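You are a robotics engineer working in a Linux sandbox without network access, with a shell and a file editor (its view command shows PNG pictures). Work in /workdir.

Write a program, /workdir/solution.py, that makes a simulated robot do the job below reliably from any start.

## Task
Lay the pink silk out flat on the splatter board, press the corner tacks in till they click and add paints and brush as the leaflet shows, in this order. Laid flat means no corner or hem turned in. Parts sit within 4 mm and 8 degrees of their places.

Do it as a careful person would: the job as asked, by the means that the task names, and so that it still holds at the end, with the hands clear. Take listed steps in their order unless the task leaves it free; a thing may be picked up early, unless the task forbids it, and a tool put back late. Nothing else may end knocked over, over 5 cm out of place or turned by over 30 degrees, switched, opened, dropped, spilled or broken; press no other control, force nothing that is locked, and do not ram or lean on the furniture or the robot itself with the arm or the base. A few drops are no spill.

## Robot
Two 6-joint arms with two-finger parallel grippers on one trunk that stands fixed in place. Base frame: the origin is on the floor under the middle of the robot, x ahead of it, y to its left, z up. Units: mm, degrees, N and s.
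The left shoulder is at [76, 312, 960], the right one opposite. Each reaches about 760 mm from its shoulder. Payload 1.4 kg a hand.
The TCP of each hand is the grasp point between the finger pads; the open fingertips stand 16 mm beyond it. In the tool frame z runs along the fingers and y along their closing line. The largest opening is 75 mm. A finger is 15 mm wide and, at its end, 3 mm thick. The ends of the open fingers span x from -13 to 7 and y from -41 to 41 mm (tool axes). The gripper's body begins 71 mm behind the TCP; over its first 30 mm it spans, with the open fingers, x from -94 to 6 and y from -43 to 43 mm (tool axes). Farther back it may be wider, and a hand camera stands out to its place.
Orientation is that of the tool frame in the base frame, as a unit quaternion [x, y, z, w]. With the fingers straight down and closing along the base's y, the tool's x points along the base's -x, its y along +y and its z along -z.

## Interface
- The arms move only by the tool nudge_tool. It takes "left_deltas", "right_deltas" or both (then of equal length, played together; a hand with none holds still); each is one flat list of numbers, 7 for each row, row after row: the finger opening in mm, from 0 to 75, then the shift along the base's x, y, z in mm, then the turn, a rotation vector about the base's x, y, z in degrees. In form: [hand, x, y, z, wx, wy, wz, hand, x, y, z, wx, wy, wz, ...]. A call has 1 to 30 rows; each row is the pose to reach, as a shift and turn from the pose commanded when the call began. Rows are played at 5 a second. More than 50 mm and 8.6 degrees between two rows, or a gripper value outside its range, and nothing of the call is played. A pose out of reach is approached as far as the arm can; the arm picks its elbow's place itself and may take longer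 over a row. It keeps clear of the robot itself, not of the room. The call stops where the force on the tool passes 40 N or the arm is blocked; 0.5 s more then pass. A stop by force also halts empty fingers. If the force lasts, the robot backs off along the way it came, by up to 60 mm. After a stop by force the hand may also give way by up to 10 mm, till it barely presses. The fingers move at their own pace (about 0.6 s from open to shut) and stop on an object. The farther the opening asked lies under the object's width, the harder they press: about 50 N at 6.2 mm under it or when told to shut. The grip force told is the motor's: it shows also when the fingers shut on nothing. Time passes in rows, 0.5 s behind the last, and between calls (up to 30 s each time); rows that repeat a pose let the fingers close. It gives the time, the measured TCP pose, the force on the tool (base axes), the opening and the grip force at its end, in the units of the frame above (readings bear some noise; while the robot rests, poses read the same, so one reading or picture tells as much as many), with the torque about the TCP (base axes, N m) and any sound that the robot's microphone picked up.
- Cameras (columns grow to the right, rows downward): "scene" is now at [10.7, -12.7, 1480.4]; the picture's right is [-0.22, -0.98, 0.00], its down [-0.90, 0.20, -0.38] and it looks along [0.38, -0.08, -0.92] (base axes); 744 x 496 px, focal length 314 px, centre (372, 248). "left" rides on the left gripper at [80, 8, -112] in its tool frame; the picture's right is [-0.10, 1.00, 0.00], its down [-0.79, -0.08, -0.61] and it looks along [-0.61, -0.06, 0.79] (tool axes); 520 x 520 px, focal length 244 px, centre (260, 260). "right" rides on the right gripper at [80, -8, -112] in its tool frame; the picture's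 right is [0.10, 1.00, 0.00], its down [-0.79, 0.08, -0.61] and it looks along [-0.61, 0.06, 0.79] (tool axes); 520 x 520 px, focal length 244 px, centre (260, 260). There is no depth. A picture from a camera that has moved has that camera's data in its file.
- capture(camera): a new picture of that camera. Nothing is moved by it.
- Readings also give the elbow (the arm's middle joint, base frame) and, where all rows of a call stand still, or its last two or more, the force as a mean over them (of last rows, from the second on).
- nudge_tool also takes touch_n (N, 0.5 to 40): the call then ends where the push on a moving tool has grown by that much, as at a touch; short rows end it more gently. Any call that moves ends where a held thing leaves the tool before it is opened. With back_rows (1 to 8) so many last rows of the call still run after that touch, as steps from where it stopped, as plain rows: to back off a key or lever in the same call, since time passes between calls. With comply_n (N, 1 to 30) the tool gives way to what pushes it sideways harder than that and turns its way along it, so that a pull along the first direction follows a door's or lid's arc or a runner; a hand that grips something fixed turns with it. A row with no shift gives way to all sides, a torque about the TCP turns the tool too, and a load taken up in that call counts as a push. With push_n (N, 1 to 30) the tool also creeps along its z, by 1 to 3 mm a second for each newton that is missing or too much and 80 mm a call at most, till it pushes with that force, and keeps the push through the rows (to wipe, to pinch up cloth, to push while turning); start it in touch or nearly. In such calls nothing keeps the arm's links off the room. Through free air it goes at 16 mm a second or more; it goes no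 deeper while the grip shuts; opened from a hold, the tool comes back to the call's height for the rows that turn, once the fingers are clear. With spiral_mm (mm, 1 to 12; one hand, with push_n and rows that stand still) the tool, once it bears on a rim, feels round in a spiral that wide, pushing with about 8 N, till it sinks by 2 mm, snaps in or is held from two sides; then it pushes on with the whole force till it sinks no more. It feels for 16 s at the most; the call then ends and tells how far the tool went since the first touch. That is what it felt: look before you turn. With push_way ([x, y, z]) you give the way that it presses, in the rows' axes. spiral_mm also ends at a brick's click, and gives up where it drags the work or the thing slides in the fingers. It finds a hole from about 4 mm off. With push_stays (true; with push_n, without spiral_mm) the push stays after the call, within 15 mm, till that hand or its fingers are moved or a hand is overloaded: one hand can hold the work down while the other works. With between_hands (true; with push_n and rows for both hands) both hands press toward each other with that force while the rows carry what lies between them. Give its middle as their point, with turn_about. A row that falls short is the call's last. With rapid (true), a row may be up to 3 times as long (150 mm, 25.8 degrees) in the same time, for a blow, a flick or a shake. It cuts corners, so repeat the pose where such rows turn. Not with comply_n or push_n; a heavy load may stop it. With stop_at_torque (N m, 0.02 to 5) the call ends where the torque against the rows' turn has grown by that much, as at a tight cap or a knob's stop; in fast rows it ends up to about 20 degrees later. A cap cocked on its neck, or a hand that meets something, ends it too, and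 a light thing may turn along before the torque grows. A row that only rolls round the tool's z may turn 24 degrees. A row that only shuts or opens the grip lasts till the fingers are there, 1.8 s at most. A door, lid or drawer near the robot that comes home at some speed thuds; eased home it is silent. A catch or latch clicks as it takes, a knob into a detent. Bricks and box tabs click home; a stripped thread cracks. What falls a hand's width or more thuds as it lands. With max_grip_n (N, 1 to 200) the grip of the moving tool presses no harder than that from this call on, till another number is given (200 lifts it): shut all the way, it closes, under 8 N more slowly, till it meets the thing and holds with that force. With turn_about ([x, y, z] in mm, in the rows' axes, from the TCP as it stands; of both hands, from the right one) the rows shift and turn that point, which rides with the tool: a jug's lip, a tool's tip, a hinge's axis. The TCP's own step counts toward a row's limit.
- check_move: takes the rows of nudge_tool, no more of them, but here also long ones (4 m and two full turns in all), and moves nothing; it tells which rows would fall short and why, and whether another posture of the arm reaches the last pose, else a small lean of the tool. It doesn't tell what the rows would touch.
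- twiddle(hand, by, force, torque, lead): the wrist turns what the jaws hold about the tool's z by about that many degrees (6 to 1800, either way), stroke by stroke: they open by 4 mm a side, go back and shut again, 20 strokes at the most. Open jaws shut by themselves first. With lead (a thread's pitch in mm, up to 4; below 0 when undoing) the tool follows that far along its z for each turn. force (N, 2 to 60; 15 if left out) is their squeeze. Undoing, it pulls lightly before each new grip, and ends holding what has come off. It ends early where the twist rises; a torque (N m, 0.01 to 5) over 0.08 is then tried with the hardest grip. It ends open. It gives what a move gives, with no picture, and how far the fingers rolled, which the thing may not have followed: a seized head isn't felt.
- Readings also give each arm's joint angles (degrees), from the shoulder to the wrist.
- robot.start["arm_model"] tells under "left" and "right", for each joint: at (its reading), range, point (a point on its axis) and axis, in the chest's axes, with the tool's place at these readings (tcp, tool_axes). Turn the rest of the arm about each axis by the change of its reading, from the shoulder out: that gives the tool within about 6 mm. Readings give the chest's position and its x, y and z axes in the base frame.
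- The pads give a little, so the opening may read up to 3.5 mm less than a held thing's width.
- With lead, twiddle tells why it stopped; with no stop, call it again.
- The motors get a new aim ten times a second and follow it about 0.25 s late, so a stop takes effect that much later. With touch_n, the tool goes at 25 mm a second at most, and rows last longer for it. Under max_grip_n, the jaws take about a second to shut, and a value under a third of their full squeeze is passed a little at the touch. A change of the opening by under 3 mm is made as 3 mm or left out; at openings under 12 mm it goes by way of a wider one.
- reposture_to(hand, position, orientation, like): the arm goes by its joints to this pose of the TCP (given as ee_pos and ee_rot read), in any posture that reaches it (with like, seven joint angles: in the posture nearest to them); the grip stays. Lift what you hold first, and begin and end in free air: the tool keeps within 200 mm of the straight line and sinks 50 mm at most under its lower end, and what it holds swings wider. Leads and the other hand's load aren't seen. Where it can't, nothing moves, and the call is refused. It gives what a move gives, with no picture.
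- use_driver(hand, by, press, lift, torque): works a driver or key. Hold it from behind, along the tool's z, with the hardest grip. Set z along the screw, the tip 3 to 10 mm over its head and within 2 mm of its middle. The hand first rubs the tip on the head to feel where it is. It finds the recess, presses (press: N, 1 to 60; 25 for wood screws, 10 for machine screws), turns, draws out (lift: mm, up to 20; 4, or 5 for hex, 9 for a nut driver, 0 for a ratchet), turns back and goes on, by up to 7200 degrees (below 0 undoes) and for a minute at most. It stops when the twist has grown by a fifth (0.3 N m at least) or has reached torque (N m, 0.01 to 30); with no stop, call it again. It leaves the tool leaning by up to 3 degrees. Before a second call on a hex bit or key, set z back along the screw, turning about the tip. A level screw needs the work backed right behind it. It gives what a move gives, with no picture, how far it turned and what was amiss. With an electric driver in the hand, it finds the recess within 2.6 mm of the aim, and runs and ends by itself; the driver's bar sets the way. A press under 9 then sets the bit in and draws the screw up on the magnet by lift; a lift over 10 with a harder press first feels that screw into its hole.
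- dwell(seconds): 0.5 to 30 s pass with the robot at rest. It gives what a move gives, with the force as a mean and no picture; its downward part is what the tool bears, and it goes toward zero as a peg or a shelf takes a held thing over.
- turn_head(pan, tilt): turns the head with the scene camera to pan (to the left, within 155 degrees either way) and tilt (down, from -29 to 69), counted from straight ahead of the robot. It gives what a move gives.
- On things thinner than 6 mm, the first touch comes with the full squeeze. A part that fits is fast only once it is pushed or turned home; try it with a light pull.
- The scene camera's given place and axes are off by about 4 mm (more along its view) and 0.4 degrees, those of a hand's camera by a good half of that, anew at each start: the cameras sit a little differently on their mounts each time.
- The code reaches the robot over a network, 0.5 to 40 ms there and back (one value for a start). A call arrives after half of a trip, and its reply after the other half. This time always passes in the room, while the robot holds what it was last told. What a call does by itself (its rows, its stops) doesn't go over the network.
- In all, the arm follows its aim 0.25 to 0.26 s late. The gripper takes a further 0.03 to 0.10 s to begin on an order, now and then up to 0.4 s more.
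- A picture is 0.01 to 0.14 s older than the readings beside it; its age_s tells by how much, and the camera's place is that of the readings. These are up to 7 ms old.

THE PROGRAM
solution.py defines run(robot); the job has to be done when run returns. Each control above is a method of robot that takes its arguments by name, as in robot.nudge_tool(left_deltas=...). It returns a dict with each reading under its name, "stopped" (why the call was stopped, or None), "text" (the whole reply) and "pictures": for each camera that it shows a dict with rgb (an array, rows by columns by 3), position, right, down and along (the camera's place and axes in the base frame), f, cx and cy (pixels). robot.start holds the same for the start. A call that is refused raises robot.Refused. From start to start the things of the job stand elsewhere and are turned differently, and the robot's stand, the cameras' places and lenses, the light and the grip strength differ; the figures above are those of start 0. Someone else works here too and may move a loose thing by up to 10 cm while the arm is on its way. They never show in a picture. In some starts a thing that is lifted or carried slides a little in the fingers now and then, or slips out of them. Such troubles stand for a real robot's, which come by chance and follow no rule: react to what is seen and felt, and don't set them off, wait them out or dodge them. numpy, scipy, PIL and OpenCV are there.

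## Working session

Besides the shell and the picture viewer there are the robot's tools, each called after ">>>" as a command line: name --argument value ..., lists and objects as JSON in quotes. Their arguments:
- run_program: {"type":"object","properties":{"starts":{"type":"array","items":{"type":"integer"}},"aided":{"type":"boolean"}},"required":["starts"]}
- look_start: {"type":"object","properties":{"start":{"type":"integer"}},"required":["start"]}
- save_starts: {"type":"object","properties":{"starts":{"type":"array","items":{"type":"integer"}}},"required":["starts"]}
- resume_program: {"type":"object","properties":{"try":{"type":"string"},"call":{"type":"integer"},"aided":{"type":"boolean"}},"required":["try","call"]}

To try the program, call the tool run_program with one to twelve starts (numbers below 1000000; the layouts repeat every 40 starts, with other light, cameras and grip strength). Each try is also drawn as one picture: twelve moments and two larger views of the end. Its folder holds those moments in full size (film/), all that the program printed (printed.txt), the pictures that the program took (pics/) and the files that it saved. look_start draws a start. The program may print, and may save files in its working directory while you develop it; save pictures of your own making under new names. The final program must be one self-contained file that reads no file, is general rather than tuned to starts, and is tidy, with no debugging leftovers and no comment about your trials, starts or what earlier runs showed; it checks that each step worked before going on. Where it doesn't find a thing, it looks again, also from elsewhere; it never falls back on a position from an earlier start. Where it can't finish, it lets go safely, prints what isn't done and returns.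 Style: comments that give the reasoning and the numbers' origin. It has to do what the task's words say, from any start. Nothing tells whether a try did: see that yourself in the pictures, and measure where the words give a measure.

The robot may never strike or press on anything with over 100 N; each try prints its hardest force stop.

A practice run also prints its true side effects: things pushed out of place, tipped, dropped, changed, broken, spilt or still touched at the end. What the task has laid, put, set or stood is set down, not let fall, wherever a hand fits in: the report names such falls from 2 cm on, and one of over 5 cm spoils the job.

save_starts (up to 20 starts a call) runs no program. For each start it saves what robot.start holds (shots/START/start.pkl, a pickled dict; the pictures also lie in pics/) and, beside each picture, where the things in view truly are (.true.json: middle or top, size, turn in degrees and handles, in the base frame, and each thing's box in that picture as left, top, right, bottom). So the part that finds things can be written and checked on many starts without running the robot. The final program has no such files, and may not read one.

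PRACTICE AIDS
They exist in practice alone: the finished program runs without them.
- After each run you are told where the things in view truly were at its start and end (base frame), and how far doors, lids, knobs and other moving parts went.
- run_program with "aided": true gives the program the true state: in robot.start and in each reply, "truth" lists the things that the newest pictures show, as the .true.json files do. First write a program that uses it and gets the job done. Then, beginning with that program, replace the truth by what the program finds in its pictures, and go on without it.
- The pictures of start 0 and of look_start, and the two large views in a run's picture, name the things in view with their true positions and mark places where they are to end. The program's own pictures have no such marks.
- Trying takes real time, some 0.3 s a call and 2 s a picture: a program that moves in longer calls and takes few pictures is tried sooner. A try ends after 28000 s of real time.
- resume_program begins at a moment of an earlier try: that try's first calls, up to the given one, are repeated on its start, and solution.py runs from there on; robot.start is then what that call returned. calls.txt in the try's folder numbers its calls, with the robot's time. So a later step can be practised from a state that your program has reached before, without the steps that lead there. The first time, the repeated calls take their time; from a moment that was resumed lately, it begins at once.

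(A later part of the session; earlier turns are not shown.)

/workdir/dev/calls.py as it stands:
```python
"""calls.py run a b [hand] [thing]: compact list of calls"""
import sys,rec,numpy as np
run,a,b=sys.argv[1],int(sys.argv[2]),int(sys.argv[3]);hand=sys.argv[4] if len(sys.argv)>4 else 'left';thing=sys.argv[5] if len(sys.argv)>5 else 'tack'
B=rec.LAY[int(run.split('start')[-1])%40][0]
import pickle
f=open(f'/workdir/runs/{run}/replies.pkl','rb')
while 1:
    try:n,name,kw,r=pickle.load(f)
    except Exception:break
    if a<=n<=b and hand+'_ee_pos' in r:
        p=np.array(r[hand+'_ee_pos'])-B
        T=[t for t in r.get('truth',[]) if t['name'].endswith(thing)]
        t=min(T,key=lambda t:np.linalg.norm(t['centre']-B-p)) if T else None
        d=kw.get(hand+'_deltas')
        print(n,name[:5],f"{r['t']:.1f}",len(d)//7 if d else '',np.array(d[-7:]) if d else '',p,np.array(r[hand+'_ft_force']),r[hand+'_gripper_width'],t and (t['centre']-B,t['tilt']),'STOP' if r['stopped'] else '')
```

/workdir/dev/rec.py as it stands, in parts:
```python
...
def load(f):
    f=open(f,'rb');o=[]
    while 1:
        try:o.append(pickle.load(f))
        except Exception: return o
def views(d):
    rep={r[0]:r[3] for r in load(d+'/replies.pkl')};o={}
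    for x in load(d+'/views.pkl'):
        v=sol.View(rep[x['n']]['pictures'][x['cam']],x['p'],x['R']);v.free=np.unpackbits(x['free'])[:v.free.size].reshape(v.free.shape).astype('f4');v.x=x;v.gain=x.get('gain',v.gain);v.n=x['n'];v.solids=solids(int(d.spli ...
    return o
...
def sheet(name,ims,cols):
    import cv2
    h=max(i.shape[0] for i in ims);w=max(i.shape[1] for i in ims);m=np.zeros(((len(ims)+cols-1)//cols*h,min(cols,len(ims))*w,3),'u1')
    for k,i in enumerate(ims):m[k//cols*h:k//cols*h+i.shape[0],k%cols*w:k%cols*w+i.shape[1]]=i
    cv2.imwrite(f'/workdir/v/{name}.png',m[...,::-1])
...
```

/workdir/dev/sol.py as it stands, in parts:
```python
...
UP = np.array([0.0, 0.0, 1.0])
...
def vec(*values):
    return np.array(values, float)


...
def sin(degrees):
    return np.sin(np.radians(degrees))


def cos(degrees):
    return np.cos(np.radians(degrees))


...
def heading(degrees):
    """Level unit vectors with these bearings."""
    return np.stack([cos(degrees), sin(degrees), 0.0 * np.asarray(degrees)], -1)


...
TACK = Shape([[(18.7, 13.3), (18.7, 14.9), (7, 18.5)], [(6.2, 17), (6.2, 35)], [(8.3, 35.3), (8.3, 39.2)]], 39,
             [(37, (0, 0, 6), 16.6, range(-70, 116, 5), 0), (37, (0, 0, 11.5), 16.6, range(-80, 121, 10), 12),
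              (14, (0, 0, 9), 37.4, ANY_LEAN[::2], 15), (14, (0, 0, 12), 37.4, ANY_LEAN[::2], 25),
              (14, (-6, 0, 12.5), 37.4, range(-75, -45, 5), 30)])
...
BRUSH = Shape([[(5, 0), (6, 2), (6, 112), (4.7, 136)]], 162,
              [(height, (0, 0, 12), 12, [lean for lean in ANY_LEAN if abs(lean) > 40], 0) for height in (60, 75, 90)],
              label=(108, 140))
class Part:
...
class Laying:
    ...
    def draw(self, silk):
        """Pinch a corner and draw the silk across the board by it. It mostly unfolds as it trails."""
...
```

>>> run_program --starts '[66,75,37,29,0,2,9,13,16,18]' --aided true

```text
start 66: the program ran to its end; ended at 1229 s after 860 calls; force stops 0; side effects: none; picture: runs/047_start66/film.png
truly, at the start (base frame, mm): pink silk middle [313.0, -341.0, 757.0], its own corners [[339.0, -279.0, 740.0], [352.0, -408.0, 740.0], [243.0, -440.0, 740.0], [247.0, -228.0, 742.0]], 43% lying open; splatter board top [350.0, -40.0, 760.0], turned -90.0 degrees; red paint pot middle [189.0, 439.0, 760.0], turned 29.0 degrees; blue paint pot middle [319.0, 478.0, 760.0], turned -10.0 degrees; black paint pot middle [431.0, 237.0, 760.0], turned -10.0 degrees; yellow paint pot middle [396.0, 334.0, 760.0], turned -78.0 degrees; white splatter brush middle [355.0, 411.0, 754.0], turned -105.0 degrees; silk tack middle [364.0, 269.0, 759.0], turned 125.0 degrees; silk tack middle [549.0, 394.0, 759.0], turned 90.0 degrees; silk tack middle [207.0, 269.0, 764.0], turned 91.0 degrees; silk tack middle [502.0, 275.0, 759.0], turned 114.0 degrees; brush rest middle [350.0, 414.0, 747.0], turned -105.0 degrees; tack block middle [234.0, 298.0, 749.0], turned -89.0 degrees; splatter board leaflet middle [676.0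, 86.0, 873.0], turned -101.0 degrees
truly, at the end (base frame, mm): pink silk middle [351.0, -40.0, 761.0], its own corners [[475.0, 84.0, 760.0], [474.0, -164.0, 760.0], [227.0, -162.0, 760.0], [228.0, 85.0, 761.0]], 100% lying open; splatter board top [350.0, -40.0, 760.0], turned -90.0 degrees; red paint pot middle [405.0, 158.0, 769.0], turned -130.0 degrees; blue paint pot middle [346.0, 158.0, 769.0], turned -82.0 degrees; black paint pot middle [289.0, 159.0, 769.0], turned -69.0 degrees; yellow paint pot middle [230.0, 158.0, 769.0], turned -163.0 degrees; white splatter brush middle [467.0, 158.0, 841.0], turned -135.0 degrees; silk tack middle [481.0, 55.0, 768.0], turned 109.0 degrees; silk tack middle [481.0, -135.0, 768.0], turned 51.0 degrees; silk tack middle [219.0, 55.0, 768.0], turned 139.0 degrees; silk tack middle [219.0, -135.0, 768.0], turned 48.0 degrees; brush rest middle [349.0, 413.0, 747.0], turned -105.0 degrees; tack block middle [235.0, 298.0, 749.0], turned -88.0 degrees

start 75: the program ran to its end; ended at 1252 s after 847 calls; force stops 0; side effects: none; picture: runs/047_start75/film.png
truly, at the start (base frame, mm): pink silk middle [313.0, -341.0, 757.0], its own corners [[339.0, -279.0, 740.0], [352.0, -409.0, 740.0], [243.0, -441.0, 740.0], [247.0, -228.0, 742.0]], 43% lying open; splatter board top [350.0, -40.0, 760.0], turned -90.0 degrees; red paint pot middle [375.0, 296.0, 760.0], turned 99.0 degrees; blue paint pot middle [524.0, 359.0, 760.0], turned -112.0 degrees; black paint pot middle [180.0, 433.0, 760.0], turned 143.0 degrees; yellow paint pot middle [461.0, 272.0, 760.0], turned -41.0 degrees; white splatter brush middle [432.0, 416.0, 754.0], turned -95.0 degrees; silk tack middle [332.0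, 221.0, 759.0], turned -142.0 degrees; silk tack middle [335.0, 365.0, 759.0], turned 1.0 degrees; silk tack middle [184.0, 204.0, 758.0], turned -93.0 degrees; silk tack middle [258.0, 429.0, 759.0], turned -44.0 degrees; tack block middle [240.0, 305.0, 749.0], turned -90.0 degrees; brush rest middle [426.0, 417.0, 747.0], turned -95.0 degrees
truly, at the end (base frame, mm): pink silk middle [351.0, -40.0, 760.0], its own corners [[473.0, 85.0, 760.0], [475.0, -163.0, 760.0], [227.0, -165.0, 760.0], [226.0, 83.0, 761.0]], 100% lying open; splatter board top [350.0, -40.0, 760.0], turned -90.0 degrees; red paint pot middle [404.0, 158.0, 769.0], turned 114.0 degrees; blue paint pot middle [347.0, 158.0, 769.0], turned -62.0 degrees; black paint pot middle [289.0, 158.0, 769.0], turned 117.0 degrees; yellow paint pot middle [230.0, 158.0, 769.0], turned -46.0 degrees; white splatter brush middle [468.0, 157.0, 841.0], turned -136.0 degrees; silk tack middle [481.0, -135.0, 768.0], turned 163.0 degrees; silk tack middle [481.0, 55.0, 768.0], turned 100.0 degrees; silk tack middle [219.0, 55.0, 768.0], turned -41.0 degrees; silk tack middle [219.0, -135.0, 768.0], turned -98.0 degrees; tack block middle [240.0, 305.0, 749.0], turned -90.0 degrees; brush rest middle [426.0, 416.0, 747.0], turned -95.0 degrees

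start 37: the program ran to its end; ended at 804 s after 594 calls; force stops 0; side effects: none; picture: runs/047_start37/film.png
truly, at the start (base frame, mm): pink silk middle [313.0, -291.0, 757.0], its own corners [[339.0, -229.0, 740.0], [352.0, -359.0, 740.0], [243.0, -391.0, 740.0], [247.0, -178.0, 742.0]], 43% lying open; splatter board top [350.0, 10.0, 760.0], turned -90.0 degrees; red paint pot middle [239.0, 498.0, 760.0], turned 176.0 degrees; blue paint pot middle [584.0, 335.0, 760.0], turned -178.0 degrees; black paint pot middle [486.0, 407.0, 760.0], turned -133.0 degrees; yellow paint pot middle [437.0, 325.0, 760.0], turned -145.0 degrees; white splatter brush middle [425.0, 472.0, 754.0], turned -92.0 degrees; silk tack middle [358.0, 288.0, 756.0], turned -34.0 degrees; silk tack middle [461.0, 263.0, 757.0], turned -28.0 degrees; silk tack middle [371.0, 542.0, 759.0], turned 25.0 degrees; silk tack middle [178.0, 492.0, 759.0], turned 162.0 degrees; tack block middle [240.0, 355.0, 749.0], turned -90.0 degrees; brush rest middle [419.0, 472.0, 747.0], turned -92.0 degrees; splatter board leaflet middle [650.0, -72.0, 873.0], turned -88.0 degrees
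truly, at the end (base frame, mm): pink silk middle [351.0, 11.0, 761.0], its own corners [[475.0, 134.0, 760.0], [473.0, -113.0, 760.0], [226.0, -112.0, 760.0], [228.0, 135.0, 761.0]], 100% lying open; splatter board top [350.0, 10.0, 760.0], turned -90.0 degrees; red paint pot middle [405.0, 208.0, 769.0], turned 97.0 degrees; blue paint pot middle [346.0, 208.0, 769.0], turned 177.0 degrees; black paint pot middle [289.0, 208.0, 769.0], turned -123.0 degrees; yellow paint pot middle [231.0, 208.0, 769.0], turned -160.0 degrees; white splatter brush middle [467.0, 208.0, 841.0], turned -136.0 degrees; silk tack middle [219.0, -85.0, 768.0], turned 45.0 degrees; silk tack middle [481.0, 105.0, 768.0], turned 14.0 degrees; silk tack middle [481.0, -85.0, 768.0], turned -64.0 degrees; silk tack middle [219.0, 105.0, 768.0], turned 47.0 degrees; tack block middle [240.0, 355.0, 749.0], turned -90.0 degrees; brush rest middle [419.0, 470.0, 747.0], turned -92.0 degrees

start 29: the program ran to its end; ended at 782 s after 578 calls; force stops 0; side effects: none; picture: runs/047_start29/film.png
truly, at the start (base frame, mm): pink silk middle [313.0, -441.0, 757.0], its own corners [[339.0, -379.0, 740.0], [352.0, -508.0, 740.0], [243.0, -540.0, 740.0], [247.0, -328.0, 742.0]], 43% lying open; splatter board top [350.0, -140.0, 760.0], turned -90.0 degrees; red paint pot middle [521.0, 253.0, 760.0], turned -92.0 degrees; blue paint pot middle [418.0, 169.0, 760.0], turned -94.0 degrees; black paint pot middle [351.0, 365.0, 760.0], turned -178.0 degrees; yellow paint pot middle [489.0, 191.0, 760.0], turned 40.0 degrees; white splatter brush middle [388.0, 296.0, 754.0], turned -88.0 degrees; silk tack middle [216.0, 345.0, 759.0], turned 46.0 degrees;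 silk tack middle [356.0, 226.0, 759.0], turned -73.0 degrees; silk tack middle [350.0, 144.0, 759.0], turned -16.0 degrees; silk tack middle [242.0, 115.0, 757.0], turned 174.0 degrees; brush rest middle [382.0, 296.0, 747.0], turned -88.0 degrees; tack block middle [240.0, 205.0, 749.0], turned -90.0 degrees
truly, at the end (base frame, mm): pink silk middle [350.0, -140.0, 760.0], its own corners [[472.0, -16.0, 760.0], [474.0, -263.0, 760.0], [226.0, -264.0, 760.0], [226.0, -16.0, 761.0]], 100% lying open; splatter board top [350.0, -140.0, 760.0], turned -90.0 degrees; red paint pot middle [405.0, 58.0, 769.0], turned -126.0 degrees; blue paint pot middle [347.0, 59.0, 769.0], turned -109.0 degrees; black paint pot middle [289.0, 58.0, 769.0], turned 148.0 degrees; yellow paint pot middle [231.0, 59.0, 769.0], turned 46.0 degrees; white splatter brush middle [468.0, 58.0, 841.0], turned -146.0 degrees; silk tack middle [219.0, -45.0, 768.0], turned 46.0 degrees; silk tack middle [219.0, -235.0, 768.0], turned -154.0 degrees; silk tack middle [481.0, -235.0, 768.0], turned -46.0 degrees; silk tack middle [481.0, -45.0, 768.0], turned 103.0 degrees; brush rest middle [382.0, 296.0, 747.0], turned -88.0 degrees; tack block middle [240.0, 205.0, 749.0], turned -90.0 degrees

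start 0: the program ran to its end; ended at 892 s after 651 calls; force stops 0; side effects: none; picture: runs/047_start0/film.png
truly, at the start (base frame, mm): pink silk middle [463.0, -441.0, 757.0], its own corners [[489.0, -379.0, 740.0], [502.0, -508.0, 740.0], [393.0, -540.0, 740.0], [397.0, -328.0, 742.0]], 43% lying open; splatter board top [500.0, -140.0, 760.0], turned -90.0 degrees; red paint pot middle [499.0, 256.0, 760.0], turned 24.0 degrees; blue paint pot middle [633.0, 201.0, 760.0], turned 178.0 degrees; black paint pot middle [697.0, 285.0, 760.0], turned 103.0 degrees; yellow paint pot middle [531.0, 157.0, 760.0], turned -98.0 degrees; white splatter brush middle [566.0, 332.0, 754.0], turned -102.0 degrees; silk tack middle [299.0, 144.0, 759.0], turned 63.0 degrees; silk tack middle [399.0, 263.0, 764.0], turned -133.0 degrees; silk tack middle [398.0, 114.0, 757.0], turned 9.0 degrees; silk tack middle [594.0, 128.0, 756.0], turned 37.0 degrees; tack block middle [390.0, 205.0, 749.0], turned -90.0 degrees; brush rest middle [560.0, 334.0, 747.0], turned -102.0 degrees
truly, at the end (base frame, mm): pink silk middle [501.0, -140.0, 760.0], its own corners [[624.0, -17.0, 760.0], [623.0, -265.0, 760.0], [375.0, -262.0, 760.0], [378.0, -14.0, 761.0]], 100% lying open; splatter board top [500.0, -140.0, 760.0], turned -90.0 degrees; red paint pot middle [556.0, 58.0, 769.0], turned 29.0 degrees; blue paint pot middle [497.0, 58.0, 769.0], turned -171.0 degrees; black paint pot middle [438.0, 58.0, 769.0], turned 103.0 degrees; yellow paint pot middle [381.0, 58.0, 769.0], turned -97.0 degrees; white splatter brush middle [618.0, 58.0, 841.0], turned -123.0 degrees; silk tack middle [631.0, -235.0, 768.0], turned 18.0 degrees; silk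 tack middle [369.0, -235.0, 768.0], turned 158.0 degrees; silk tack middle [631.0, -45.0, 768.0], turned -50.0 degrees; silk tack middle [369.0, -45.0, 768.0], turned 20.0 degrees; tack block middle [390.0, 205.0, 749.0], turned -90.0 degrees

start 2: the program ran to its end; ended at 1058 s after 754 calls; force stops 0; side effects: none; picture: runs/047_start2/film.png
truly, at the start (base frame, mm): pink silk middle [363.0, -291.0, 757.0], its own corners [[389.0, -229.0, 740.0], [402.0, -359.0, 740.0], [293.0, -391.0, 740.0], [297.0, -178.0, 742.0]], 43% lying open; splatter board top [400.0, 10.0, 760.0], turned -90.0 degrees; red paint pot middle [411.0, 333.0, 760.0], turned -120.0 degrees; blue paint pot middle [641.0, 296.0, 760.0], turned -111.0 degrees; black paint pot middle [390.0, 406.0, 760.0], turned -69.0 degrees; yellow paint pot middle [543.0, 326.0, 760.0], turned 109.0 degrees; white splatter brush middle [499.0, 483.0, 754.0], turned -96.0 degrees; silk tack middle [400.0, 263.0, 757.0], turned 143.0 degrees; silk tack middle [301.0, 270.0, 759.0], turned -179.0 degrees; silk tack middle [232.0, 375.0, 764.0], turned -30.0 degrees; silk tack middle [320.0, 472.0, 759.0], turned 61.0 degrees; tack block middle [290.0, 355.0, 749.0], turned -90.0 degrees; brush rest middle [494.0, 484.0, 747.0], turned -96.0 degrees
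truly, at the end (base frame, mm): pink silk middle [400.0, 10.0, 760.0], its own corners [[524.0, 133.0, 760.0], [523.0, -115.0, 760.0], [276.0, -113.0, 760.0], [278.0, 135.0, 761.0]], 100% lying open; splatter board top [400.0, 10.0, 760.0], turned -90.0 degrees; red paint pot middle [455.0, 208.0, 769.0], turned -75.0 degrees; blue paint pot middle [396.0, 208.0, 769.0], turned -112.0 degrees; black paint pot middle [338.0, 209.0, 769.0], turned -80.0 degrees; yellow paint pot middle [280.0, 208.0, 769.0], turned 116.0 degrees; white splatter brush middle [518.0, 208.0, 841.0], turned -150.0 degrees; silk tack middle [269.0, -85.0, 768.0], turned -60.0 degrees; silk tack middle [531.0, 105.0, 768.0], turned -124.0 degrees; silk tack middle [269.0, 105.0, 768.0], turned -49.0 degrees; silk tack middle [531.0, -85.0, 768.0], turned -58.0 degrees; tack block middle [290.0, 355.0, 749.0], turned -90.0 degrees; brush rest middle [493.0, 482.0, 747.0], turned -97.0 degrees

start 9: the program ran to its end; ended at 1393 s after 804 calls; force stops 1, the hardest at 205 N; side effects: none; picture: runs/047_start9/film.png
truly, at the start (base frame, mm): pink silk middle [363.0, -341.0, 757.0], its own corners [[389.0, -279.0, 740.0], [402.0, -408.0, 740.0], [293.0, -440.0, 740.0], [297.0, -228.0, 742.0]], 43% lying open; splatter board top [400.0, -40.0, 760.0], turned -90.0 degrees; red paint pot middle [474.0, 332.0, 760.0], turned 143.0 degrees; blue paint pot middle [549.0, 405.0, 760.0], turned -168.0 degrees; black paint pot middle [408.0, 356.0, 760.0], turned -23.0 degrees; yellow paint pot middle [240.0, 436.0, 760.0], turned -78.0 degrees; white splatter brush middle [376.0, 425.0, 754.0], turned -106.0 degrees; silk tack middle [275.0, 215.0, 757.0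], turned -6.0 degrees; silk tack middle [226.0, 336.0, 756.0], turned 62.0 degrees; silk tack middle [556.0, 253.0, 759.0], turned 94.0 degrees; silk tack middle [414.0, 222.0, 759.0], turned 118.0 degrees; tack block middle [296.0, 312.0, 749.0], turned -91.0 degrees; brush rest middle [370.0, 428.0, 747.0], turned -106.0 degrees
truly, at the end (base frame, mm): pink silk middle [401.0, -39.0, 761.0], its own corners [[526.0, 83.0, 760.0], [524.0, -163.0, 760.0], [276.0, -162.0, 760.0], [279.0, 85.0, 761.0]], 100% lying open; splatter board top [400.0, -40.0, 760.0], turned -90.0 degrees; red paint pot middle [474.0, 332.0, 760.0], turned 143.0 degrees; blue paint pot middle [549.0, 405.0, 760.0], turned -168.0 degrees; black paint pot middle [408.0, 356.0, 760.0], turned -23.0 degrees; yellow paint pot middle [240.0, 436.0, 760.0], turned -78.0 degrees; white splatter brush middle [376.0, 425.0, 754.0], turned -106.0 degrees; silk tack middle [269.0, -135.0, 768.0], turned 25.0 degrees; silk tack middle [531.0, 55.0, 768.0], turned 0.0 degrees; silk tack middle [531.0, -135.0, 768.0], turned 73.0 degrees; brush rest middle [370.0, 428.0, 747.0], turned -106.0 degrees; tack block middle [296.0, 312.0, 749.0], turned -91.0 degrees

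start 13: the program ran to its end; ended at 903 s after 627 calls; force stops 0; side effects: none; picture: runs/047_start13/film.png
truly, at the start (base frame, mm): pink silk middle [413.0, -391.0, 757.0], its own corners [[439.0, -329.0, 740.0], [452.0, -459.0, 740.0], [343.0, -491.0, 740.0], [347.0, -278.0, 742.0]], 43% lying open; splatter board top [450.0, -90.0, 760.0], turned -90.0 degrees; red paint pot middle [629.0, 389.0, 760.0], turned 115.0 degrees; blue paint pot middle [337.0, 375.0, 760.0], turned -75.0 degrees; black paint pot middle [624.0, 319.0, 760.0], turned -168.0 degrees; yellow paint pot middle [608.0, 252.0, 760.0], turned -87.0 degrees; white splatter brush middle [475.0, 410.0, 754.0], turned -97.0 degrees; silk tack middle [537.0, 179.0, 759.0], turned 47.0 degrees; silk tack middle [273.0, 196.0, 756.0], turned 134.0 degrees; silk tack middle [346.0, 164.0, 757.0], turned 48.0 degrees; silk tack middle [410.0, 305.0, 756.0], turned -136.0 degrees; brush rest middle [469.0, 411.0, 747.0], turned -97.0 degrees; tack block middle [340.0, 255.0, 749.0], turned -90.0 degrees
truly, at the end (base frame, mm): pink silk middle [451.0, -90.0, 761.0], its own corners [[576.0, 33.0, 760.0], [573.0, -215.0, 760.0], [326.0, -212.0, 760.0], [328.0, 35.0, 761.0]], 100% lying open; splatter board top [450.0, -90.0, 760.0], turned -90.0 degrees; red paint pot middle [505.0, 107.0, 769.0], turned 71.0 degrees; blue paint pot middle [448.0, 108.0, 769.0], turned -152.0 degrees; black paint pot middle [389.0, 109.0, 769.0], turned -148.0 degrees; yellow paint pot middle [330.0, 108.0, 769.0], turned -87.0 degrees; white splatter brush middle [568.0, 107.0, 841.0], turned -125.0 degrees; silk tack middle [319.0, -185.0, 768.0], turned 17.0 degrees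; silk tack middle [581.0, -185.0, 768.0], turned 25.0 degrees; silk tack middle [319.0, 5.0, 768.0], turned 83.0 degrees; silk tack middle [581.0, 5.0, 768.0], turned -178.0 degrees; tack block middle [340.0, 255.0, 749.0], turned -90.0 degrees; brush rest middle [469.0, 410.0, 747.0], turned -97.0 degrees

start 16: the program ran to its end; ended at 1214 s after 828 calls; force stops 0; side effects: none; picture: runs/047_start16/film.png
truly, at the start (base frame, mm): pink silk middle [363.0, -391.0, 757.0], its own corners [[389.0, -329.0, 740.0], [402.0, -459.0, 740.0], [293.0, -491.0, 740.0], [297.0, -278.0, 742.0]], 43% lying open; splatter board top [400.0, -90.0, 760.0], turned -90.0 degrees; red paint pot middle [450.0, 301.0, 760.0], turned -160.0 degrees; blue paint pot middle [387.0, 173.0, 760.0], turned 93.0 degrees; black paint pot middle [552.0, 200.0, 760.0], turned -17.0 degrees; yellow paint pot middle [268.0, 367.0, 760.0], turned 175.0 degrees; white splatter brush middle [444.0, 387.0, 754.0], turned -101.0 degrees; silk tack middle [249.0, 177.0, 759.0], turned -35.0 degrees; silk tack middle [447.0, 164.0, 757.0], turned -136.0 degrees; silk tack middle [207.0, 307.0, 759.0], turned -89.0 degrees; silk tack middle [540.0, 309.0, 759.0], turned -66.0 degrees; brush rest middle [438.0, 389.0, 747.0], turned -101.0 degrees; tack block middle [290.0, 255.0, 749.0], turned -90.0 degrees
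truly, at the end (base frame, mm): pink silk middle [400.0, -91.0, 760.0], its own corners [[524.0, 34.0, 760.0], [524.0, -214.0, 760.0], [276.0, -214.0, 760.0], [276.0, 33.0, 762.0]], 100% lying open; splatter board top [400.0, -90.0, 760.0], turned -90.0 degrees; red paint pot middle [454.0, 108.0, 769.0], turned -168.0 degrees; blue paint pot middle [396.0, 108.0, 769.0], turned 4.0 degrees; black paint pot middle [338.0, 109.0, 769.0], turned -17.0 degrees; yellow paint pot middle [281.0, 108.0, 769.0], turned 110.0 degrees; white splatter brush middle [518.0, 108.0, 841.0], turned -135.0 degrees; silk tack middle [531.0, 5.0, 768.0], turned -90.0 degrees; silk tack middle [269.0, -185.0, 768.0], turned 135.0 degrees; silk tack middle [269.0, 5.0, 768.0], turned -120.0 degrees; silk tack middle [531.0, -185.0, 768.0], turned -131.0 degrees; tack block middle [290.0, 255.0, 749.0], turned -90.0 degrees; brush rest middle [438.0, 389.0, 747.0], turned -101.0 degrees

start 18: the program ran to its end; ended at 1000 s after 725 calls; force stops 0; side effects: none; picture: runs/047_start18/film.png
truly, at the start (base frame, mm): pink silk middle [413.0, -391.0, 757.0], its own corners [[439.0, -329.0, 740.0], [452.0, -458.0, 740.0], [343.0, -490.0, 740.0], [347.0, -278.0, 742.0]], 43% lying open; splatter board top [450.0, -90.0, 760.0], turned -90.0 degrees; red paint pot middle [298.0, 361.0, 760.0], turned -125.0 degrees; blue paint pot middle [592.0, 202.0, 760.0], turned 125.0 degrees; black paint pot middle [668.0, 290.0, 760.0], turned -48.0 degrees; yellow paint pot middle [613.0, 403.0, 760.0], turned -38.0 degrees; white splatter brush middle [424.0, 356.0, 754.0], turned -93.0 degrees; silk tack middle [446.0, 163.0, 757.0], turned 49.0 degrees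; silk tack middle [368.0, 426.0, 759.0], turned -171.0 degrees; silk tack middle [282.0, 186.0, 756.0], turned 97.0 degrees; silk tack middle [355.0, 188.0, 757.0], turned 75.0 degrees; tack block middle [340.0, 255.0, 749.0], turned -90.0 degrees; brush rest middle [418.0, 357.0, 747.0], turned -93.0 degrees
truly, at the end (base frame, mm): pink silk middle [451.0, -89.0, 760.0], its own corners [[574.0, 37.0, 760.0], [576.0, -211.0, 760.0], [328.0, -214.0, 760.0], [327.0, 34.0, 762.0]], 100% lying open; splatter board top [450.0, -90.0, 760.0], turned -90.0 degrees; red paint pot middle [505.0, 108.0, 769.0], turned -164.0 degrees; blue paint pot middle [446.0, 108.0, 769.0], turned 135.0 degrees; black paint pot middle [388.0, 108.0, 769.0], turned -48.0 degrees; yellow paint pot middle [331.0, 109.0, 769.0], turned -113.0 degrees; white splatter brush middle [569.0, 108.0, 841.0], turned -125.0 degrees; silk tack middle [581.0, 5.0, 768.0], turned -32.0 degrees; silk tack middle [319.0, -185.0, 768.0], turned 91.0 degrees; silk tack middle [581.0, -185.0, 768.0], turned 41.0 degrees; silk tack middle [319.0, 5.0, 768.0], turned 55.0 degrees; brush rest middle [418.0, 357.0, 747.0], turned -93.0 degrees; tack block middle [340.0, 255.0, 749.0], turned -90.0 degrees
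```

```bash
cd /workdir && cp dev/solution_043.py solution.py && for f in runs/047*/out.txt; do echo "== $f"; grep -E 'TROUBLE|set down|stopped|Stopped|set up|Error|pressed.*False' $f | cut -c1-190; done
```

```text
== runs/047_start0/out.txt
[573 778s] set down [-0.2 -0.1 -0.2] [-1.4  0.4  4.3] <brush [-108.2  467.9  -14.1] tilt 90@0 q0.00 err [ 0.8 -0.1 -0.1] t90>
The splatter board is set up.
== runs/047_start13/out.txt
[403 598s] TROUBLE the blue pot is no longer where it was
The splatter board is set up.
== runs/047_start16/out.txt
  [458] stopped in row 3 (left hand): the held thing left the tool; the commanded pose is now the measured one stopped in row 3 (left hand): the held thing left the tool; the commanded pose 
[459 681s] TROUBLE the red pot is not properly in the fingers
  [553] stopped in row 5 (left hand): the held thing left the tool; the commanded pose is now the measured one stopped in row 5 (left hand): the held thing left the tool; the commanded pose 
[554 822s] TROUBLE the blue pot is not properly in the fingers
[640 954s] TROUBLE the black pot is no longer where it was
The splatter board is set up.
== runs/047_start18/out.txt
The splatter board is set up.
== runs/047_start2/out.txt
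[599 803s] TROUBLE out of the left arm's reach
[607 823s] set down [0.1 0.2 1.3] [0.8 0.6 3.6] <brush [101.7 474.1  -3.9] tilt 90@-6 q0.00 err [2.7 1.1 2.1] t90>
[720 989s] TROUBLE out of the left arm's reach
The splatter board is set up.
== runs/047_start29/out.txt
The splatter board is set up.
== runs/047_start37/out.txt
The splatter board is set up.
== runs/047_start66/out.txt
[530 782s] pressed 30 [ 1.3 -0.6 28.1] False <tack [-133.6   98.5    7.8] tilt 1@-49 q0.00 err [ 2.4  2.5 -9.2] t27>
[534 786s] TROUBLE the tack is not home in its seat
The splatter board is set up.
== runs/047_start75/out.txt
  [348] stopped in row 5 (left hand): the held thing left the tool; the commanded pose is now the measured one stopped in row 5 (left hand): the held thing left the tool; the commanded pose 
[349 539s] TROUBLE the tack is not properly in the fingers
[464 751s] set down [ 1.2 -0.5 -0. ] [-1.7  0.2  0.9] <tack [193.3 287.6  -1.2] tilt 55@-60 q0.00 err [ 1.3 -1.4 -0.2] t55>
[550 874s] set down [ 2.1  1.6 -0.2] [-8.9 -9.6  2.2] <tack [   2.2 -226.3   -4.2] tilt 35@121 q0.00 err [ 2.2 -0.3 -0.2] t35>
The splatter board is set up.
== runs/047_start9/out.txt
[232 390s] TROUBLE the tack is no longer where it was
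  [336] stopped in row 1 (left hand): the force on the tool passed its limit at 205 N (the readings are from after the stop); the commanded pose is now the measured one stopped in row 1 (lef
[336 571s] TROUBLE the tack is stuck in the table
[428 718s] TROUBLE the left arm was stopped on its way
[467 789s] TROUBLE the left arm was stopped on its way
[534 900s] set down [-0.2  0.1  0.6] [-0.9  0.6  1.9] <tack [ 11.8 312.   -3.5] tilt 35@180 q0.00 err [-0.2  1.   0.5] t35>
[589 971s] TROUBLE no loose tack is to be seen
[622 1036s] TROUBLE no loose tack is to be seen
[648 1086s] TROUBLE no loose tack is to be seen
[674 1139s] TROUBLE no loose tack is to be seen
[700 1190s] TROUBLE no loose tack is to be seen
[726 1240s] TROUBLE no loose tack is to be seen
[752 1293s] TROUBLE no loose tack is to be seen
[778 1344s] TROUBLE no loose tack is to be seen
[804 1393s] TROUBLE no loose tack is to be seen
Stopped, as no loose tack is to be seen. Not done: tack, red pot, blue pot, black pot, yellow pot, brush.
```

```bash
cd /workdir; grep -n 'stuck' dev/src/*.py; for f in $(grep -l 'stuck in the table' runs/*/out.txt); do echo "== $f"; grep -B2 'stuck in the table' $f | cut -c1-170; tail -1 $f | cut -c1-150; done
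```

```text
dev/src/30_parts.py:51:    def stuck(self):
dev/src/30_parts.py:179:        # A tack may also be stuck in the table up to its neck. Of equal fits, the plainer pose wins.
dev/src/30_parts.py:183:        best = max(tries, key=lambda part: part.quality + 0.1 * part.axis[2] - 0.2 * part.stuck)
dev/src/70_assembly.py:151:        if part.stuck:
dev/src/70_assembly.py:154:            raise Trouble(f"the {part.name} is stuck in the table")
== runs/031_start69/out.txt
[369 555s] before pick <tack [ 10.7 374.6 -23. ] tilt 1@80 q0.94 err [ 0.7 -1.4 -0. ] t0> [-0.2 -0.2 -0.1]
  [373] stopped in row 1 (left hand): the force on the tool passed its limit at 267 N (the readings are from after the stop); the commanded pose is now the measured one s
[373 559s] TROUBLE the tack is stuck in the table
The splatter board is set up.
== runs/047_start9/out.txt
[330 565s] before pick <tack [262.6 318.7 -21.2] tilt 2@-38 q0.98 err [-0.4 -1.3  1.8] t0> [ 1.1 -0.7 -0.1]
  [336] stopped in row 1 (left hand): the force on the tool passed its limit at 205 N (the readings are from after the stop); the commanded pose is now the measured one s
[336 571s] TROUBLE the tack is stuck in the table
Stopped, as no loose tack is to be seen. Not done: tack, red pot, blue pot, black pot, yellow pot, brush.
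```

```bash
cd /workdir/dev && ./o 047_start9 180 | sed -n '/^\[22[0-9] /,/^\[59/p' | grep -v 'pot\|brush' | head -70; python3 calls.py 047_start9 330 342 left tack
```

```text
[222 350s] found <tack [156.8 292.5 -0.2] tilt 0@172 q0.95 err [0.8 -0.5 0.8] t0>
[222 350s] found <tack [-124.3 254.5 -3.3] tilt 37@93 q0.95 err [0.7 -0.5 -0.3] t38>
[222 350s] found <tack [-173.1 375.7 -3.4] tilt 34@-179 q0.94 err [0.9 -0.3 0.6] t35>
[222 350s] found <tack [14. 261.7 0.4] tilt 1@-52 q0.86 err [0. -0.3 1.4] t0>
[224 357s] silk lack [-1.5 -2.1] short [0.3 1.6 1.3 -1.7 -1.9 -0.2 -0.7 1.3] miss 3.0 T[[126 123 0] [124 -123 0] [-124 -122 0] [-121 125 1]] 1.0 top4
[228 384s] examined 2 <tack [157.2 292.8 -0.8] tilt 2@142 q0.90 err [1.2 -0.2 0.2] t0> [0.5 0.2 -0.7]
[228 384s] plan 3.7 left 45.0 [131. -95. 9.] [0. 0. 1.]
[232 390s] before pick <tack [157.2 292.8 -0.8] tilt 2@142 q0.00 err [-66.8 -25.2 22.2] t0> [0. 0. 0.]
[232 390s] TROUBLE the tack is no longer where it was
[263 443s] seated <tack [131. -95. 9.] tilt 0@0 q0.00 err [117. -357. 10.] t0>
[263 443s] seated <tack [131. -95. 9.] tilt 0@0 q0.00 err [117. -357. 10.] t0>
[263 443s] seat checked tack 2 False
[263 443s] found <tack [14. 261.8 -0.5] tilt 1@-114 q0.97 err [-0. -0.2 0.5] t0>
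[263 443s] found <tack [-173.5 375.7 -4. ] tilt 34@-179 q0.89 err [0.5 -0.3 -0. ] t35>
[263 443s] found <tack [-124.5 254.6 -3.8] tilt 37@91 q0.87 err [0.5 -0.4 -0.8] t38>
[263 443s] found <tack [228.3 317.9 -21.8] tilt 14@12 q0.71 err [-8.7 -0.1 1.2] t0>
[265 458s] silk lack [-2. -2.] short [0.3 1.5 1.3 -1.7 -1.8 -0. -0.7 1.1] miss 3.0 T[[126 123 0] [124 -123 0] [-124 -122 0] [-121 125 1]] 1.0 top4
[269 485s] examined 2 <tack [13.9 261.8 -0.2] tilt 1@-179 q0.89 err [-0.1 -0.2 0.8] t0> [-0.1 0.1 0.3]
[269 485s] plan 3.09 right 45.0 [131. -95. 9.] [0. 0. 1.]
[276 500s] before pick <tack [14.2 262.9 -0.7] tilt 0@28 q1.00 err [0.2 0.9 0.3] t0> [0.1 1. -0.5]
[281 503s] before pick <tack [13.6 261.4 -0.3] tilt 1@-124 q0.93 err [-0.4 -0.6 0.7] t0> [-0.4 -1.2 0.4]
[286 508s] gripped 15.4 [0.3 0. 0.9] <tack [13.6 261.4 -0.3] tilt 1@-124 q0.97 err [-0.4 -0.6 -0.3] t1>
[294 520s] held <tack [130.5 -93.2 61.4] tilt 3@34 q0.83 err [-0.5 -0.2 -0.6] t1> 15.4 2
[297 522s] held <tack [132.1 -96.2 32.7] tilt 0@153 q0.81 err [0.1 -0.2 -1.3] t2> 15.4 2
[307 531s] down [-0.8 -0.2 -0.7] [-1.2 -0.5 2.3] <tack [130.2 -95.2 8.3] tilt 0@164 q0.00 err [-0.8 -0.2 -0.7] t2>
 [310] None heard: snap
[310 534s] pressed 15 [-5.4 -1.7 18.4] True <tack [127.8 -96. 2.4] tilt 0@15 q0.00 err [-3.2 -1. -5.6] t1>
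[316 539s] seated <tack [131.3 -94.9 7.6] tilt 1@-166 q0.95 err [0.3 0.1 -0.4] t0>
[321 556s] examined 2 <tack [261.8 319.2 -20.9] tilt 1@-40 q0.89 err [-0.2 -0.8 2.1] t0> [33.4 1.3 0.9]
[321 556s] plan 4.04 left 35.0 [-131. -95. 9.] [0. 0. 1.]
[328 564s] before pick <tack [261.4 319.5 -21.1] tilt 1@-37 q0.95 err [-1.6 -0.5 1.9] t0> [-0.4 0.4 -0.2]
[330 565s] before pick <tack [262.6 318.7 -21.2] tilt 2@-38 q0.98 err [-0.4 -1.3 1.8] t0> [1.1 -0.7 -0.1]
 [336] stopped in row 1 (left hand): the force on the tool passed its limit at 205 N (the readings are from after the stop); the commanded pose is now the measured one stopped in r
[336 571s] TROUBLE the tack is stuck in the table
[362 611s] seated <tack [130.9 -94.9 7.6] tilt 1@108 q0.99 err [-0.1 0.1 -0.4] t0>
[367 624s] seated <tack [-131. -95. 9.] tilt 0@0 q0.00 err [-262. 0. 1.] t0>
[367 624s] seated <tack [-131. -95. 9.] tilt 0@0 q0.00 err [-262. 0. 1.] t0>
[367 624s] seat checked tack 2 False
[367 624s] found <tack [-173.6 375.9 -3.5] tilt 35@-180 q0.93 err [0.4 -0.1 0.5] t35>
[367 624s] found <tack [-124.5 254.4 -3.4] tilt 38@90 q0.88 err [0.5 -0.6 -0.4] t38>
[369 637s] silk lack [-1.5 -1.3] short [0.1 1.4 1.1 -1.9 -0.5 -0.1 -0.9 0.9] miss 3.0 T[[126 123 0] [124 -123 0] [-124 -122 0] [-121 125 1]] 1.0 top4
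[373 650s] examined 2 <tack [-124.6 254.5 -3.5] tilt 37@91 q0.94 err [0.4 -0.5 -0.5] t38> [-0. 0.1 -0. ]
[373 650s] plan 5.19 left 5.0 [-131. -95. 9.] [0. 0. 1.]
[378 659s] before pick <tack [-124.4 254.8 -3.1] tilt 38@90 q0.92 err [0.6 -0.2 -0.1] t38> [0. 0. 0.5]
[383 662s] before pick <tack [-124.5 255.8 -2.9] tilt 39@90 q0.96 err [0.5 0.8 0.1] t38> [-0.1 0.7 0.5]
[389 667s] gripped 15.2 [-1.5 -0.6 -0.1] <tack [-124.5 255.8 -2.9] tilt 39@90 q0.88 err [1.5 1.8 0.1] t40>
[397 679s] held <tack [-127.6 -97.3 59.8] tilt 1@74 q0.90 err [-0.6 -0.3 -0.2] t2> 15.2 2
[400 681s] held <tack [-128. -91.5 25.4] tilt 1@89 q0.92 err [-0. -0.5 0.4] t0> 15.2 2
[412 691s] down [-0.6 1. 0.1] [-1.3 2.4 0.7] <tack [-131.6 -93.9 9.1] tilt 0@-72 q0.00 err [-0.6 1.1 -0.9] t3>
 [414] None heard: snap
[414 694s] pressed 12 [0.5 2.1 11.3] True <tack [-132. -94.1 5. ] tilt 0@-145 q0.00 err [-1. 0.9 -3. ] t2>
[420 698s] seated <tack [-131. -95. 7.5] tilt 1@157 q0.86 err [0. 0. -0.5] t0>
[425 712s] examined 2 <tack [-174.3 376.1 -4.2] tilt 34@-179 q0.97 err [-0.3 0.1 -0.2] t35> [-0.8 0.2 -0.7]
[425 712s] plan 7.63 left -35.0 [131. 95. 9.] [0. 0. 1.]
 [427] None left hand out of reach, approached as far as the arm can: row 10 (row 10: the arm would meet the robot's body; short by 4.0 mm and 4.0 degrees)
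 [428] None left hand out of reach, approached as far as the arm can: row 2 (row 2: the arm would meet the robot's body; short by 6.0 mm and 6.0 degrees)
[428 718s] TROUBLE the left arm was stopped on its way
[454 755s] seated <tack [131.1 -94.9 7.1] tilt 1@-142 q1.00 err [0.1 0.1 -0.9] t0>
[454 755s] seated <tack [-131.1 -95.2 7.4] tilt 2@-126 q0.87 err [-0.1 -0.2 -0.6] t0>
[458 763s] seated <tack [131. 95. 9.] tilt 0@0 q0.00 err [0. 190. 1.] t0>
[458 763s] seated <tack [131. 95. 9.] tilt 0@0 q0.00 err [0. 190. 1.] t0>
[458 763s] seat checked tack 2 False
[458 763s] found <tack [-173.2 375.9 -3.8] tilt 34@-179 q0.93 err [0.8 -0.1 0.2] t35>
[460 775s] silk lack [-0.9 -1.3] short [0.1 1.4 1.1 -1.9 -0.5 -0. -0.9 0.7] miss 3.0 T[[126 123 0] [124 -123 0] [-124 -122 0] [-121 125 1]] 1.0 top4
[464 783s] examined 2 <tack [-174.4 375.9 -4. ] tilt 34@-179 q0.93 err [-0.4 -0.1 -0. ] t35> [-1.2 0. -0.2]
[464 783s] plan 15.57 left -35.0 [131. 95. 9.] [0. 0. 1.]
 [466] None left hand out of reach, approached as far as the arm can: row 10 (row 10: the arm would meet the robot's body; short by 4.0 mm and 4.0 degrees)
 [467] None left hand out of reach, approached as far as the arm can: row 2 (row 2: the arm would meet the robot's body; short by 5.0 mm and 6.0 degrees)
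[467 789s] TROUBLE the left arm was stopped on its way
[493 828s] seated <tack [130.6 -95.1 7.7] tilt 1@-156 q0.96 err [-0.4 -0.1 -0.3] t0>
331 nudge 566.1 3 [ 35.6   4.9  -4.6 -18.1  -0.2  -0.7   0.5] [262.  318.2   6.4] [-2.2 -0.4  0.4] 36.0 (array([264., 320., -23.]), 0) 
332 nudge 566.9 1 [35.6 -0.3  0.6 -2.7  0.5  0.2 -0.5] [262.  317.5   1.4] [-3.4  0.3  0.8] 36.0 (array([264., 320., -23.]), 0) 
333 nudge 567.6 1 [35.6 -0.1  4.8  7.8 -0.4 -0.4  0.2] [262.  319.9   2. ] [ 0.7 -0.3  0.4] 36.0 (array([264., 320., -23.]), 0) 
334 nudge 568.4 1 [35.6  0.2  1.   2.  -0.1 -0.2 -0. ] [262.3 320.7   2.5] [ 2.9 -1.1  0.4] 36.0 (array([264., 320., -23.]), 0) 
335 nudge 569.1 1 [35.6  1.4 -0.3  4.7 -0.5 -0.1  0.6] [260.3 320.5   3.2] [ 3.2 -0.9 -0.6] 36.0 (array([264., 320., -23.]), 0) 
336 nudge 570.8 1 [0. 0. 0. 0. 0. 0. 0.] [261.7 321.7   1.6] [ 2.1  0.9 -0.1] 21.0 (array([457., 263.,  10.]), 161) STOP
337 nudge 571.8 2 [ 0.   2.4  0.8  5.9 -0.3 -0.6  0.2] [262.1 321.3   2.5] [ 2.2  0.2 -0.3] 8.0 (array([459., 270.,  -4.]), 114) 
338 nudge 572.7 1 [27.  0.  0.  0.  0.  0.  0.] [261.1 323.4   2.4] [ 1.4 -1.  -0.4] 26.8 (array([459., 270.,  -4.]), 114) 
339 nudge 573.6 2 [27.  -0.7  2.   0.8  0.5  0.1  0.4] [260.3 323.4   2.3] [ 0.9 -0.4 -1.2] 26.8 (array([459., 270.,  -4.]), 114) 
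340 nudge 574.8 3 [27.   0.  -0.1 15.6  0.  -0.  -0. ] [257.8 324.1  12.9] [ 1.2  0.  -1. ] 26.8 (array([459., 270.,  -4.]), 114) 
341 nudge 575.7 2 [27.  -1.1  0.7 34.7 -0.   0.1  0.1] [258.5 324.3  49. ] [-2.9 -0.2 -0.8] 26.8 (array([459., 270.,  -4.]), 114) 
342 nudge 580.7 22 [  27.  -461.8  214.7  180.7  -15.4   26.4   40. ] [-199.4  541.   240.3] [0.8 1.  0.9] 26.8 (array([-174.,  376.,   -4.]), 35) 
```

```bash
cd /workdir/dev && python3 - <<'EOF'
import rec,collections,glob
c=collections.Counter()
for d in ('047_start9','047_start75','047_start66','047_start29'):
  for r in rec.load(f'/workdir/runs/{d}/replies.pkl'):
    if r[1]=='check_move':
        t=r[3]['text']
        if 'short' in t: print(d,r[0],t[:230].replace('\n','|'))
        else:c[t[:80]]+=1
print(c)
EOF
./o 047_start66 170 | sed -n '/^\[49[0-9] /,/^\[53[4-9]/p' | tail -14;  ./o 047_start2 170 | sed -n '/^\[57[0-9] /,/^\[72[0-9]/p' | grep -v 'seated\|found' | tail -24
```

```text
047_start9 426 left hand would fall short: row 8 (row 8: the arm would meet the robot's body; short by 3.0 mm and 3.0 degrees; another posture of the arm reaches the last pose)
Counter({'every row is in reach': 73})
[492 741s] examined 2 <tack [-141. 308.8 -0.5] tilt 34@-3 q0.71 err [2. -0.2 -4.5] t0> [2. -0.2 -4.8]
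[492 741s] plan 13.14 left 5.0 [-131. 95. 9.] [0. 0. 1.]
[495 746s] before pick <tack [-141.5 309. -0.4] tilt 34@-4 q0.84 err [1.5 0. -4.4] t0> [-0.5 0.3 0.1]
[499 748s] before pick <tack [-141.9 309. -0.5] tilt 33@-4 q0.80 err [1.1 -0. -4.5] t0> [-0.2 0.1 -0.2]
[502 751s] gripped 12.6 [-1.6 -0.7 1.1] <tack [-141.9 309. -0.5] tilt 33@-4 q0.88 err [2.1 -0. -5.5] t2>
[510 763s] held <tack [-132.5 93.4 59.5] tilt 5@165 q0.61 err [4.5 0.4 -5.5] t33> 12.2 2
[513 765s] held <tack [-128.5 94.8 31.2] tilt 2@167 q0.70 err [4.5 -0.2 -5.8] t28> 12.2 2
[522 773s] down [-0.4 0.4 2.3] [1.6 0.2 5.9] <tack [-131.5 95.4 11.3] tilt 0@-15 q0.00 err [3.5 -0.6 -6.7] t26>
 [530] None left hand out of reach, approached as far as the arm can: row 2 (row 2: the arm would meet the robot's body; short by 3.0 mm and 0.0 degrees)
[530 782s] pressed 30 [1.3 -0.6 28.1] False <tack [-133.6 98.5 7.8] tilt 1@-49 q0.00 err [2.4 2.5 -9.2] t27>
[534 786s] TROUBLE the tack is not home in its seat
[592 793s] stir 22.12 6.05 <brush [118.6 197.7 109.7] tilt 0@56 q0.00 err [2.6 2.7 -1.3] t0>
[594 798s] stir 22.12 5.55 <brush [118.3 197.8 109.2] tilt 0@161 q0.00 err [3.3 2.8 -1.8] t0>
[599 803s] held <brush [118.5 197.2 121.5] tilt 1@-2 q0.92 err [3.5 3.2 0.5] t1> 10.6 2
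[599 803s] TROUBLE out of the left arm's reach
[607 823s] set down [0.1 0.2 1.3] [0.8 0.6 3.6] <brush [101.7 474.1 -3.9] tilt 90@-6 q0.00 err [2.7 1.1 2.1] t90>
[642 876s] seat checked brush 2 False
[644 887s] silk lack [0.1 -2.6] short [-0.1 0. 0.9 -2. 0.6 -2.1 1.6 0.9] miss 3.0 T[[124 123 0] [123 -125 0] [-124 -123 0] [-122 125 1]] 1.0 top4
[648 895s] examined 2 <brush [99.3 472.4 -4.8] tilt 90@-6 q1.00 err [0.3 -0.6 1.2] t90> [0.4 0.8 -0.5]
[648 895s] plan 20.78 left 90.0 [119. 198. 81.5] [0. 0. 1.]
[651 906s] before pick <brush [100.9 473.2 -4.7] tilt 90@-6 q0.99 err [1.9 0.2 1.3] t90> [1.6 0.7 -0.1]
[656 910s] before pick <brush [100.6 473.4 -4.7] tilt 90@-6 q1.00 err [1.6 0.4 1.3] t90> [-0.3 0.3 -0.1]
[659 913s] gripped 10.6 [-0.2 -0.1 -0.2] <brush [100.6 473.4 -4.7] tilt 90@-6 q0.95 err [1.6 1.4 1.3] t90>
[668 928s] held <brush [118.7 200.1 134.3] tilt 0@14 q0.87 err [2.7 3.1 0.3] t1> 10.6 2
[671 929s] held <brush [118.4 198.7 122.2] tilt 0@33 q0.94 err [2.4 1.7 0.2] t1> 10.6 2
[679 936s] stir 22.12 5.92 <brush [118.9 197.8 109.6] tilt 0@70 q0.00 err [2.9 2.8 -1.4] t0>
[681 941s] stir 22.12 5.7 <brush [118.2 198. 109.4] tilt 1@39 q0.00 err [2.2 2. -1.6] t1>
[686 947s] held <brush [119.3 198.7 127.5] tilt 0@179 q0.91 err [2.3 2.7 0.5] t0> 10.6 2
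[691 952s] stir 22.12 6.19 <brush [118.5 197.6 109.9] tilt 1@178 q0.00 err [3.5 3.6 -1.1] t1>
[693 957s] stir 22.12 5.32 <brush [118.4 198. 108.9] tilt 0@-158 q0.00 err [2.4 3. -2.1] t0>
[698 964s] held <brush [118.6 197.6 123. ] tilt 0@-107 q0.92 err [2.6 2.6 1. ] t0> 10.6 2
[710 973s] stir 22.12 6.21 <brush [118.2 197.4 109.9] tilt 0@158 q0.00 err [2.2 2.4 -1.1] t1>
[712 978s] stir 22.12 5.47 <brush [118. 198. 109.1] tilt 0@162 q0.00 err [3. 3. -1.9] t1>
[717 986s] down [0.3 1.1 -0.4] [-0.1 0.3 0.6] <brush [119.4 199.1 81. ] tilt 0@-11 q0.00 err [1.4 2.1 -1. ] t1>
[720 989s] TROUBLE out of the left arm's reach
```

```bash
cd /workdir/dev && python3 - <<'EOF'
import rec,sol
from sol import *
V=rec.views('/workdir/runs/047_start66')
ims=[]
c=vec(-143,309,4)
print([n for n in V if 486<n<514])
for n in (490,492,495,499):
    if n in V:
        ax=sin(34)*heading(-3)+cos(34)*UP
        ims.append(rec.draw(V[n],Part(TACK,'teal',vec(-141,308.8,-0.5)-19.5*ax,ax),35,300,str(n)))
for n in (490,492,495,499):
    if n in V:ims.append(rec.draw(V[n],Part(TACK,'teal',c-19.5*UP),35,300,str(n)))
V=rec.views('/workdir/runs/047_start2')
for n in (670,671):
    ims.append(rec.draw(V[n],Part(BRUSH,'white',vec(118.4,198.7,122.2-81)),100,300,str(n)))
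for n in (670,671):
    ims.append(rec.draw(V[n],Part(BRUSH,'white',vec(116,197,122.2-81)),100,300,str(n)+'true'))
rec.sheet('a',ims,4)
EOF
./o 047_start66 170 | grep -n 'tack \[-14[0-9]' | head -20
```

```text
[487, 490, 492, 495, 499, 508, 509, 510, 512, 513]
47:[358 538s] found <tack [-143.1 309. 4.3] tilt 2@-143 q0.88 err [-0.1 0. 0.3] t0>
87:[492 741s] examined 2 <tack [-141. 308.8 -0.5] tilt 34@-3 q0.71 err [2. -0.2 -4.5] t0> [2. -0.2 -4.8]
89:[495 746s] before pick <tack [-141.5 309. -0.4] tilt 34@-4 q0.84 err [1.5 0. -4.4] t0> [-0.5 0.3 0.1]
90:[499 748s] before pick <tack [-141.9 309. -0.5] tilt 33@-4 q0.80 err [1.1 -0. -4.5] t0> [-0.2 0.1 -0.2]
91:[502 751s] gripped 12.6 [-1.6 -0.7 1.1] <tack [-141.9 309. -0.5] tilt 33@-4 q0.88 err [2.1 -0. -5.5] t2>
```

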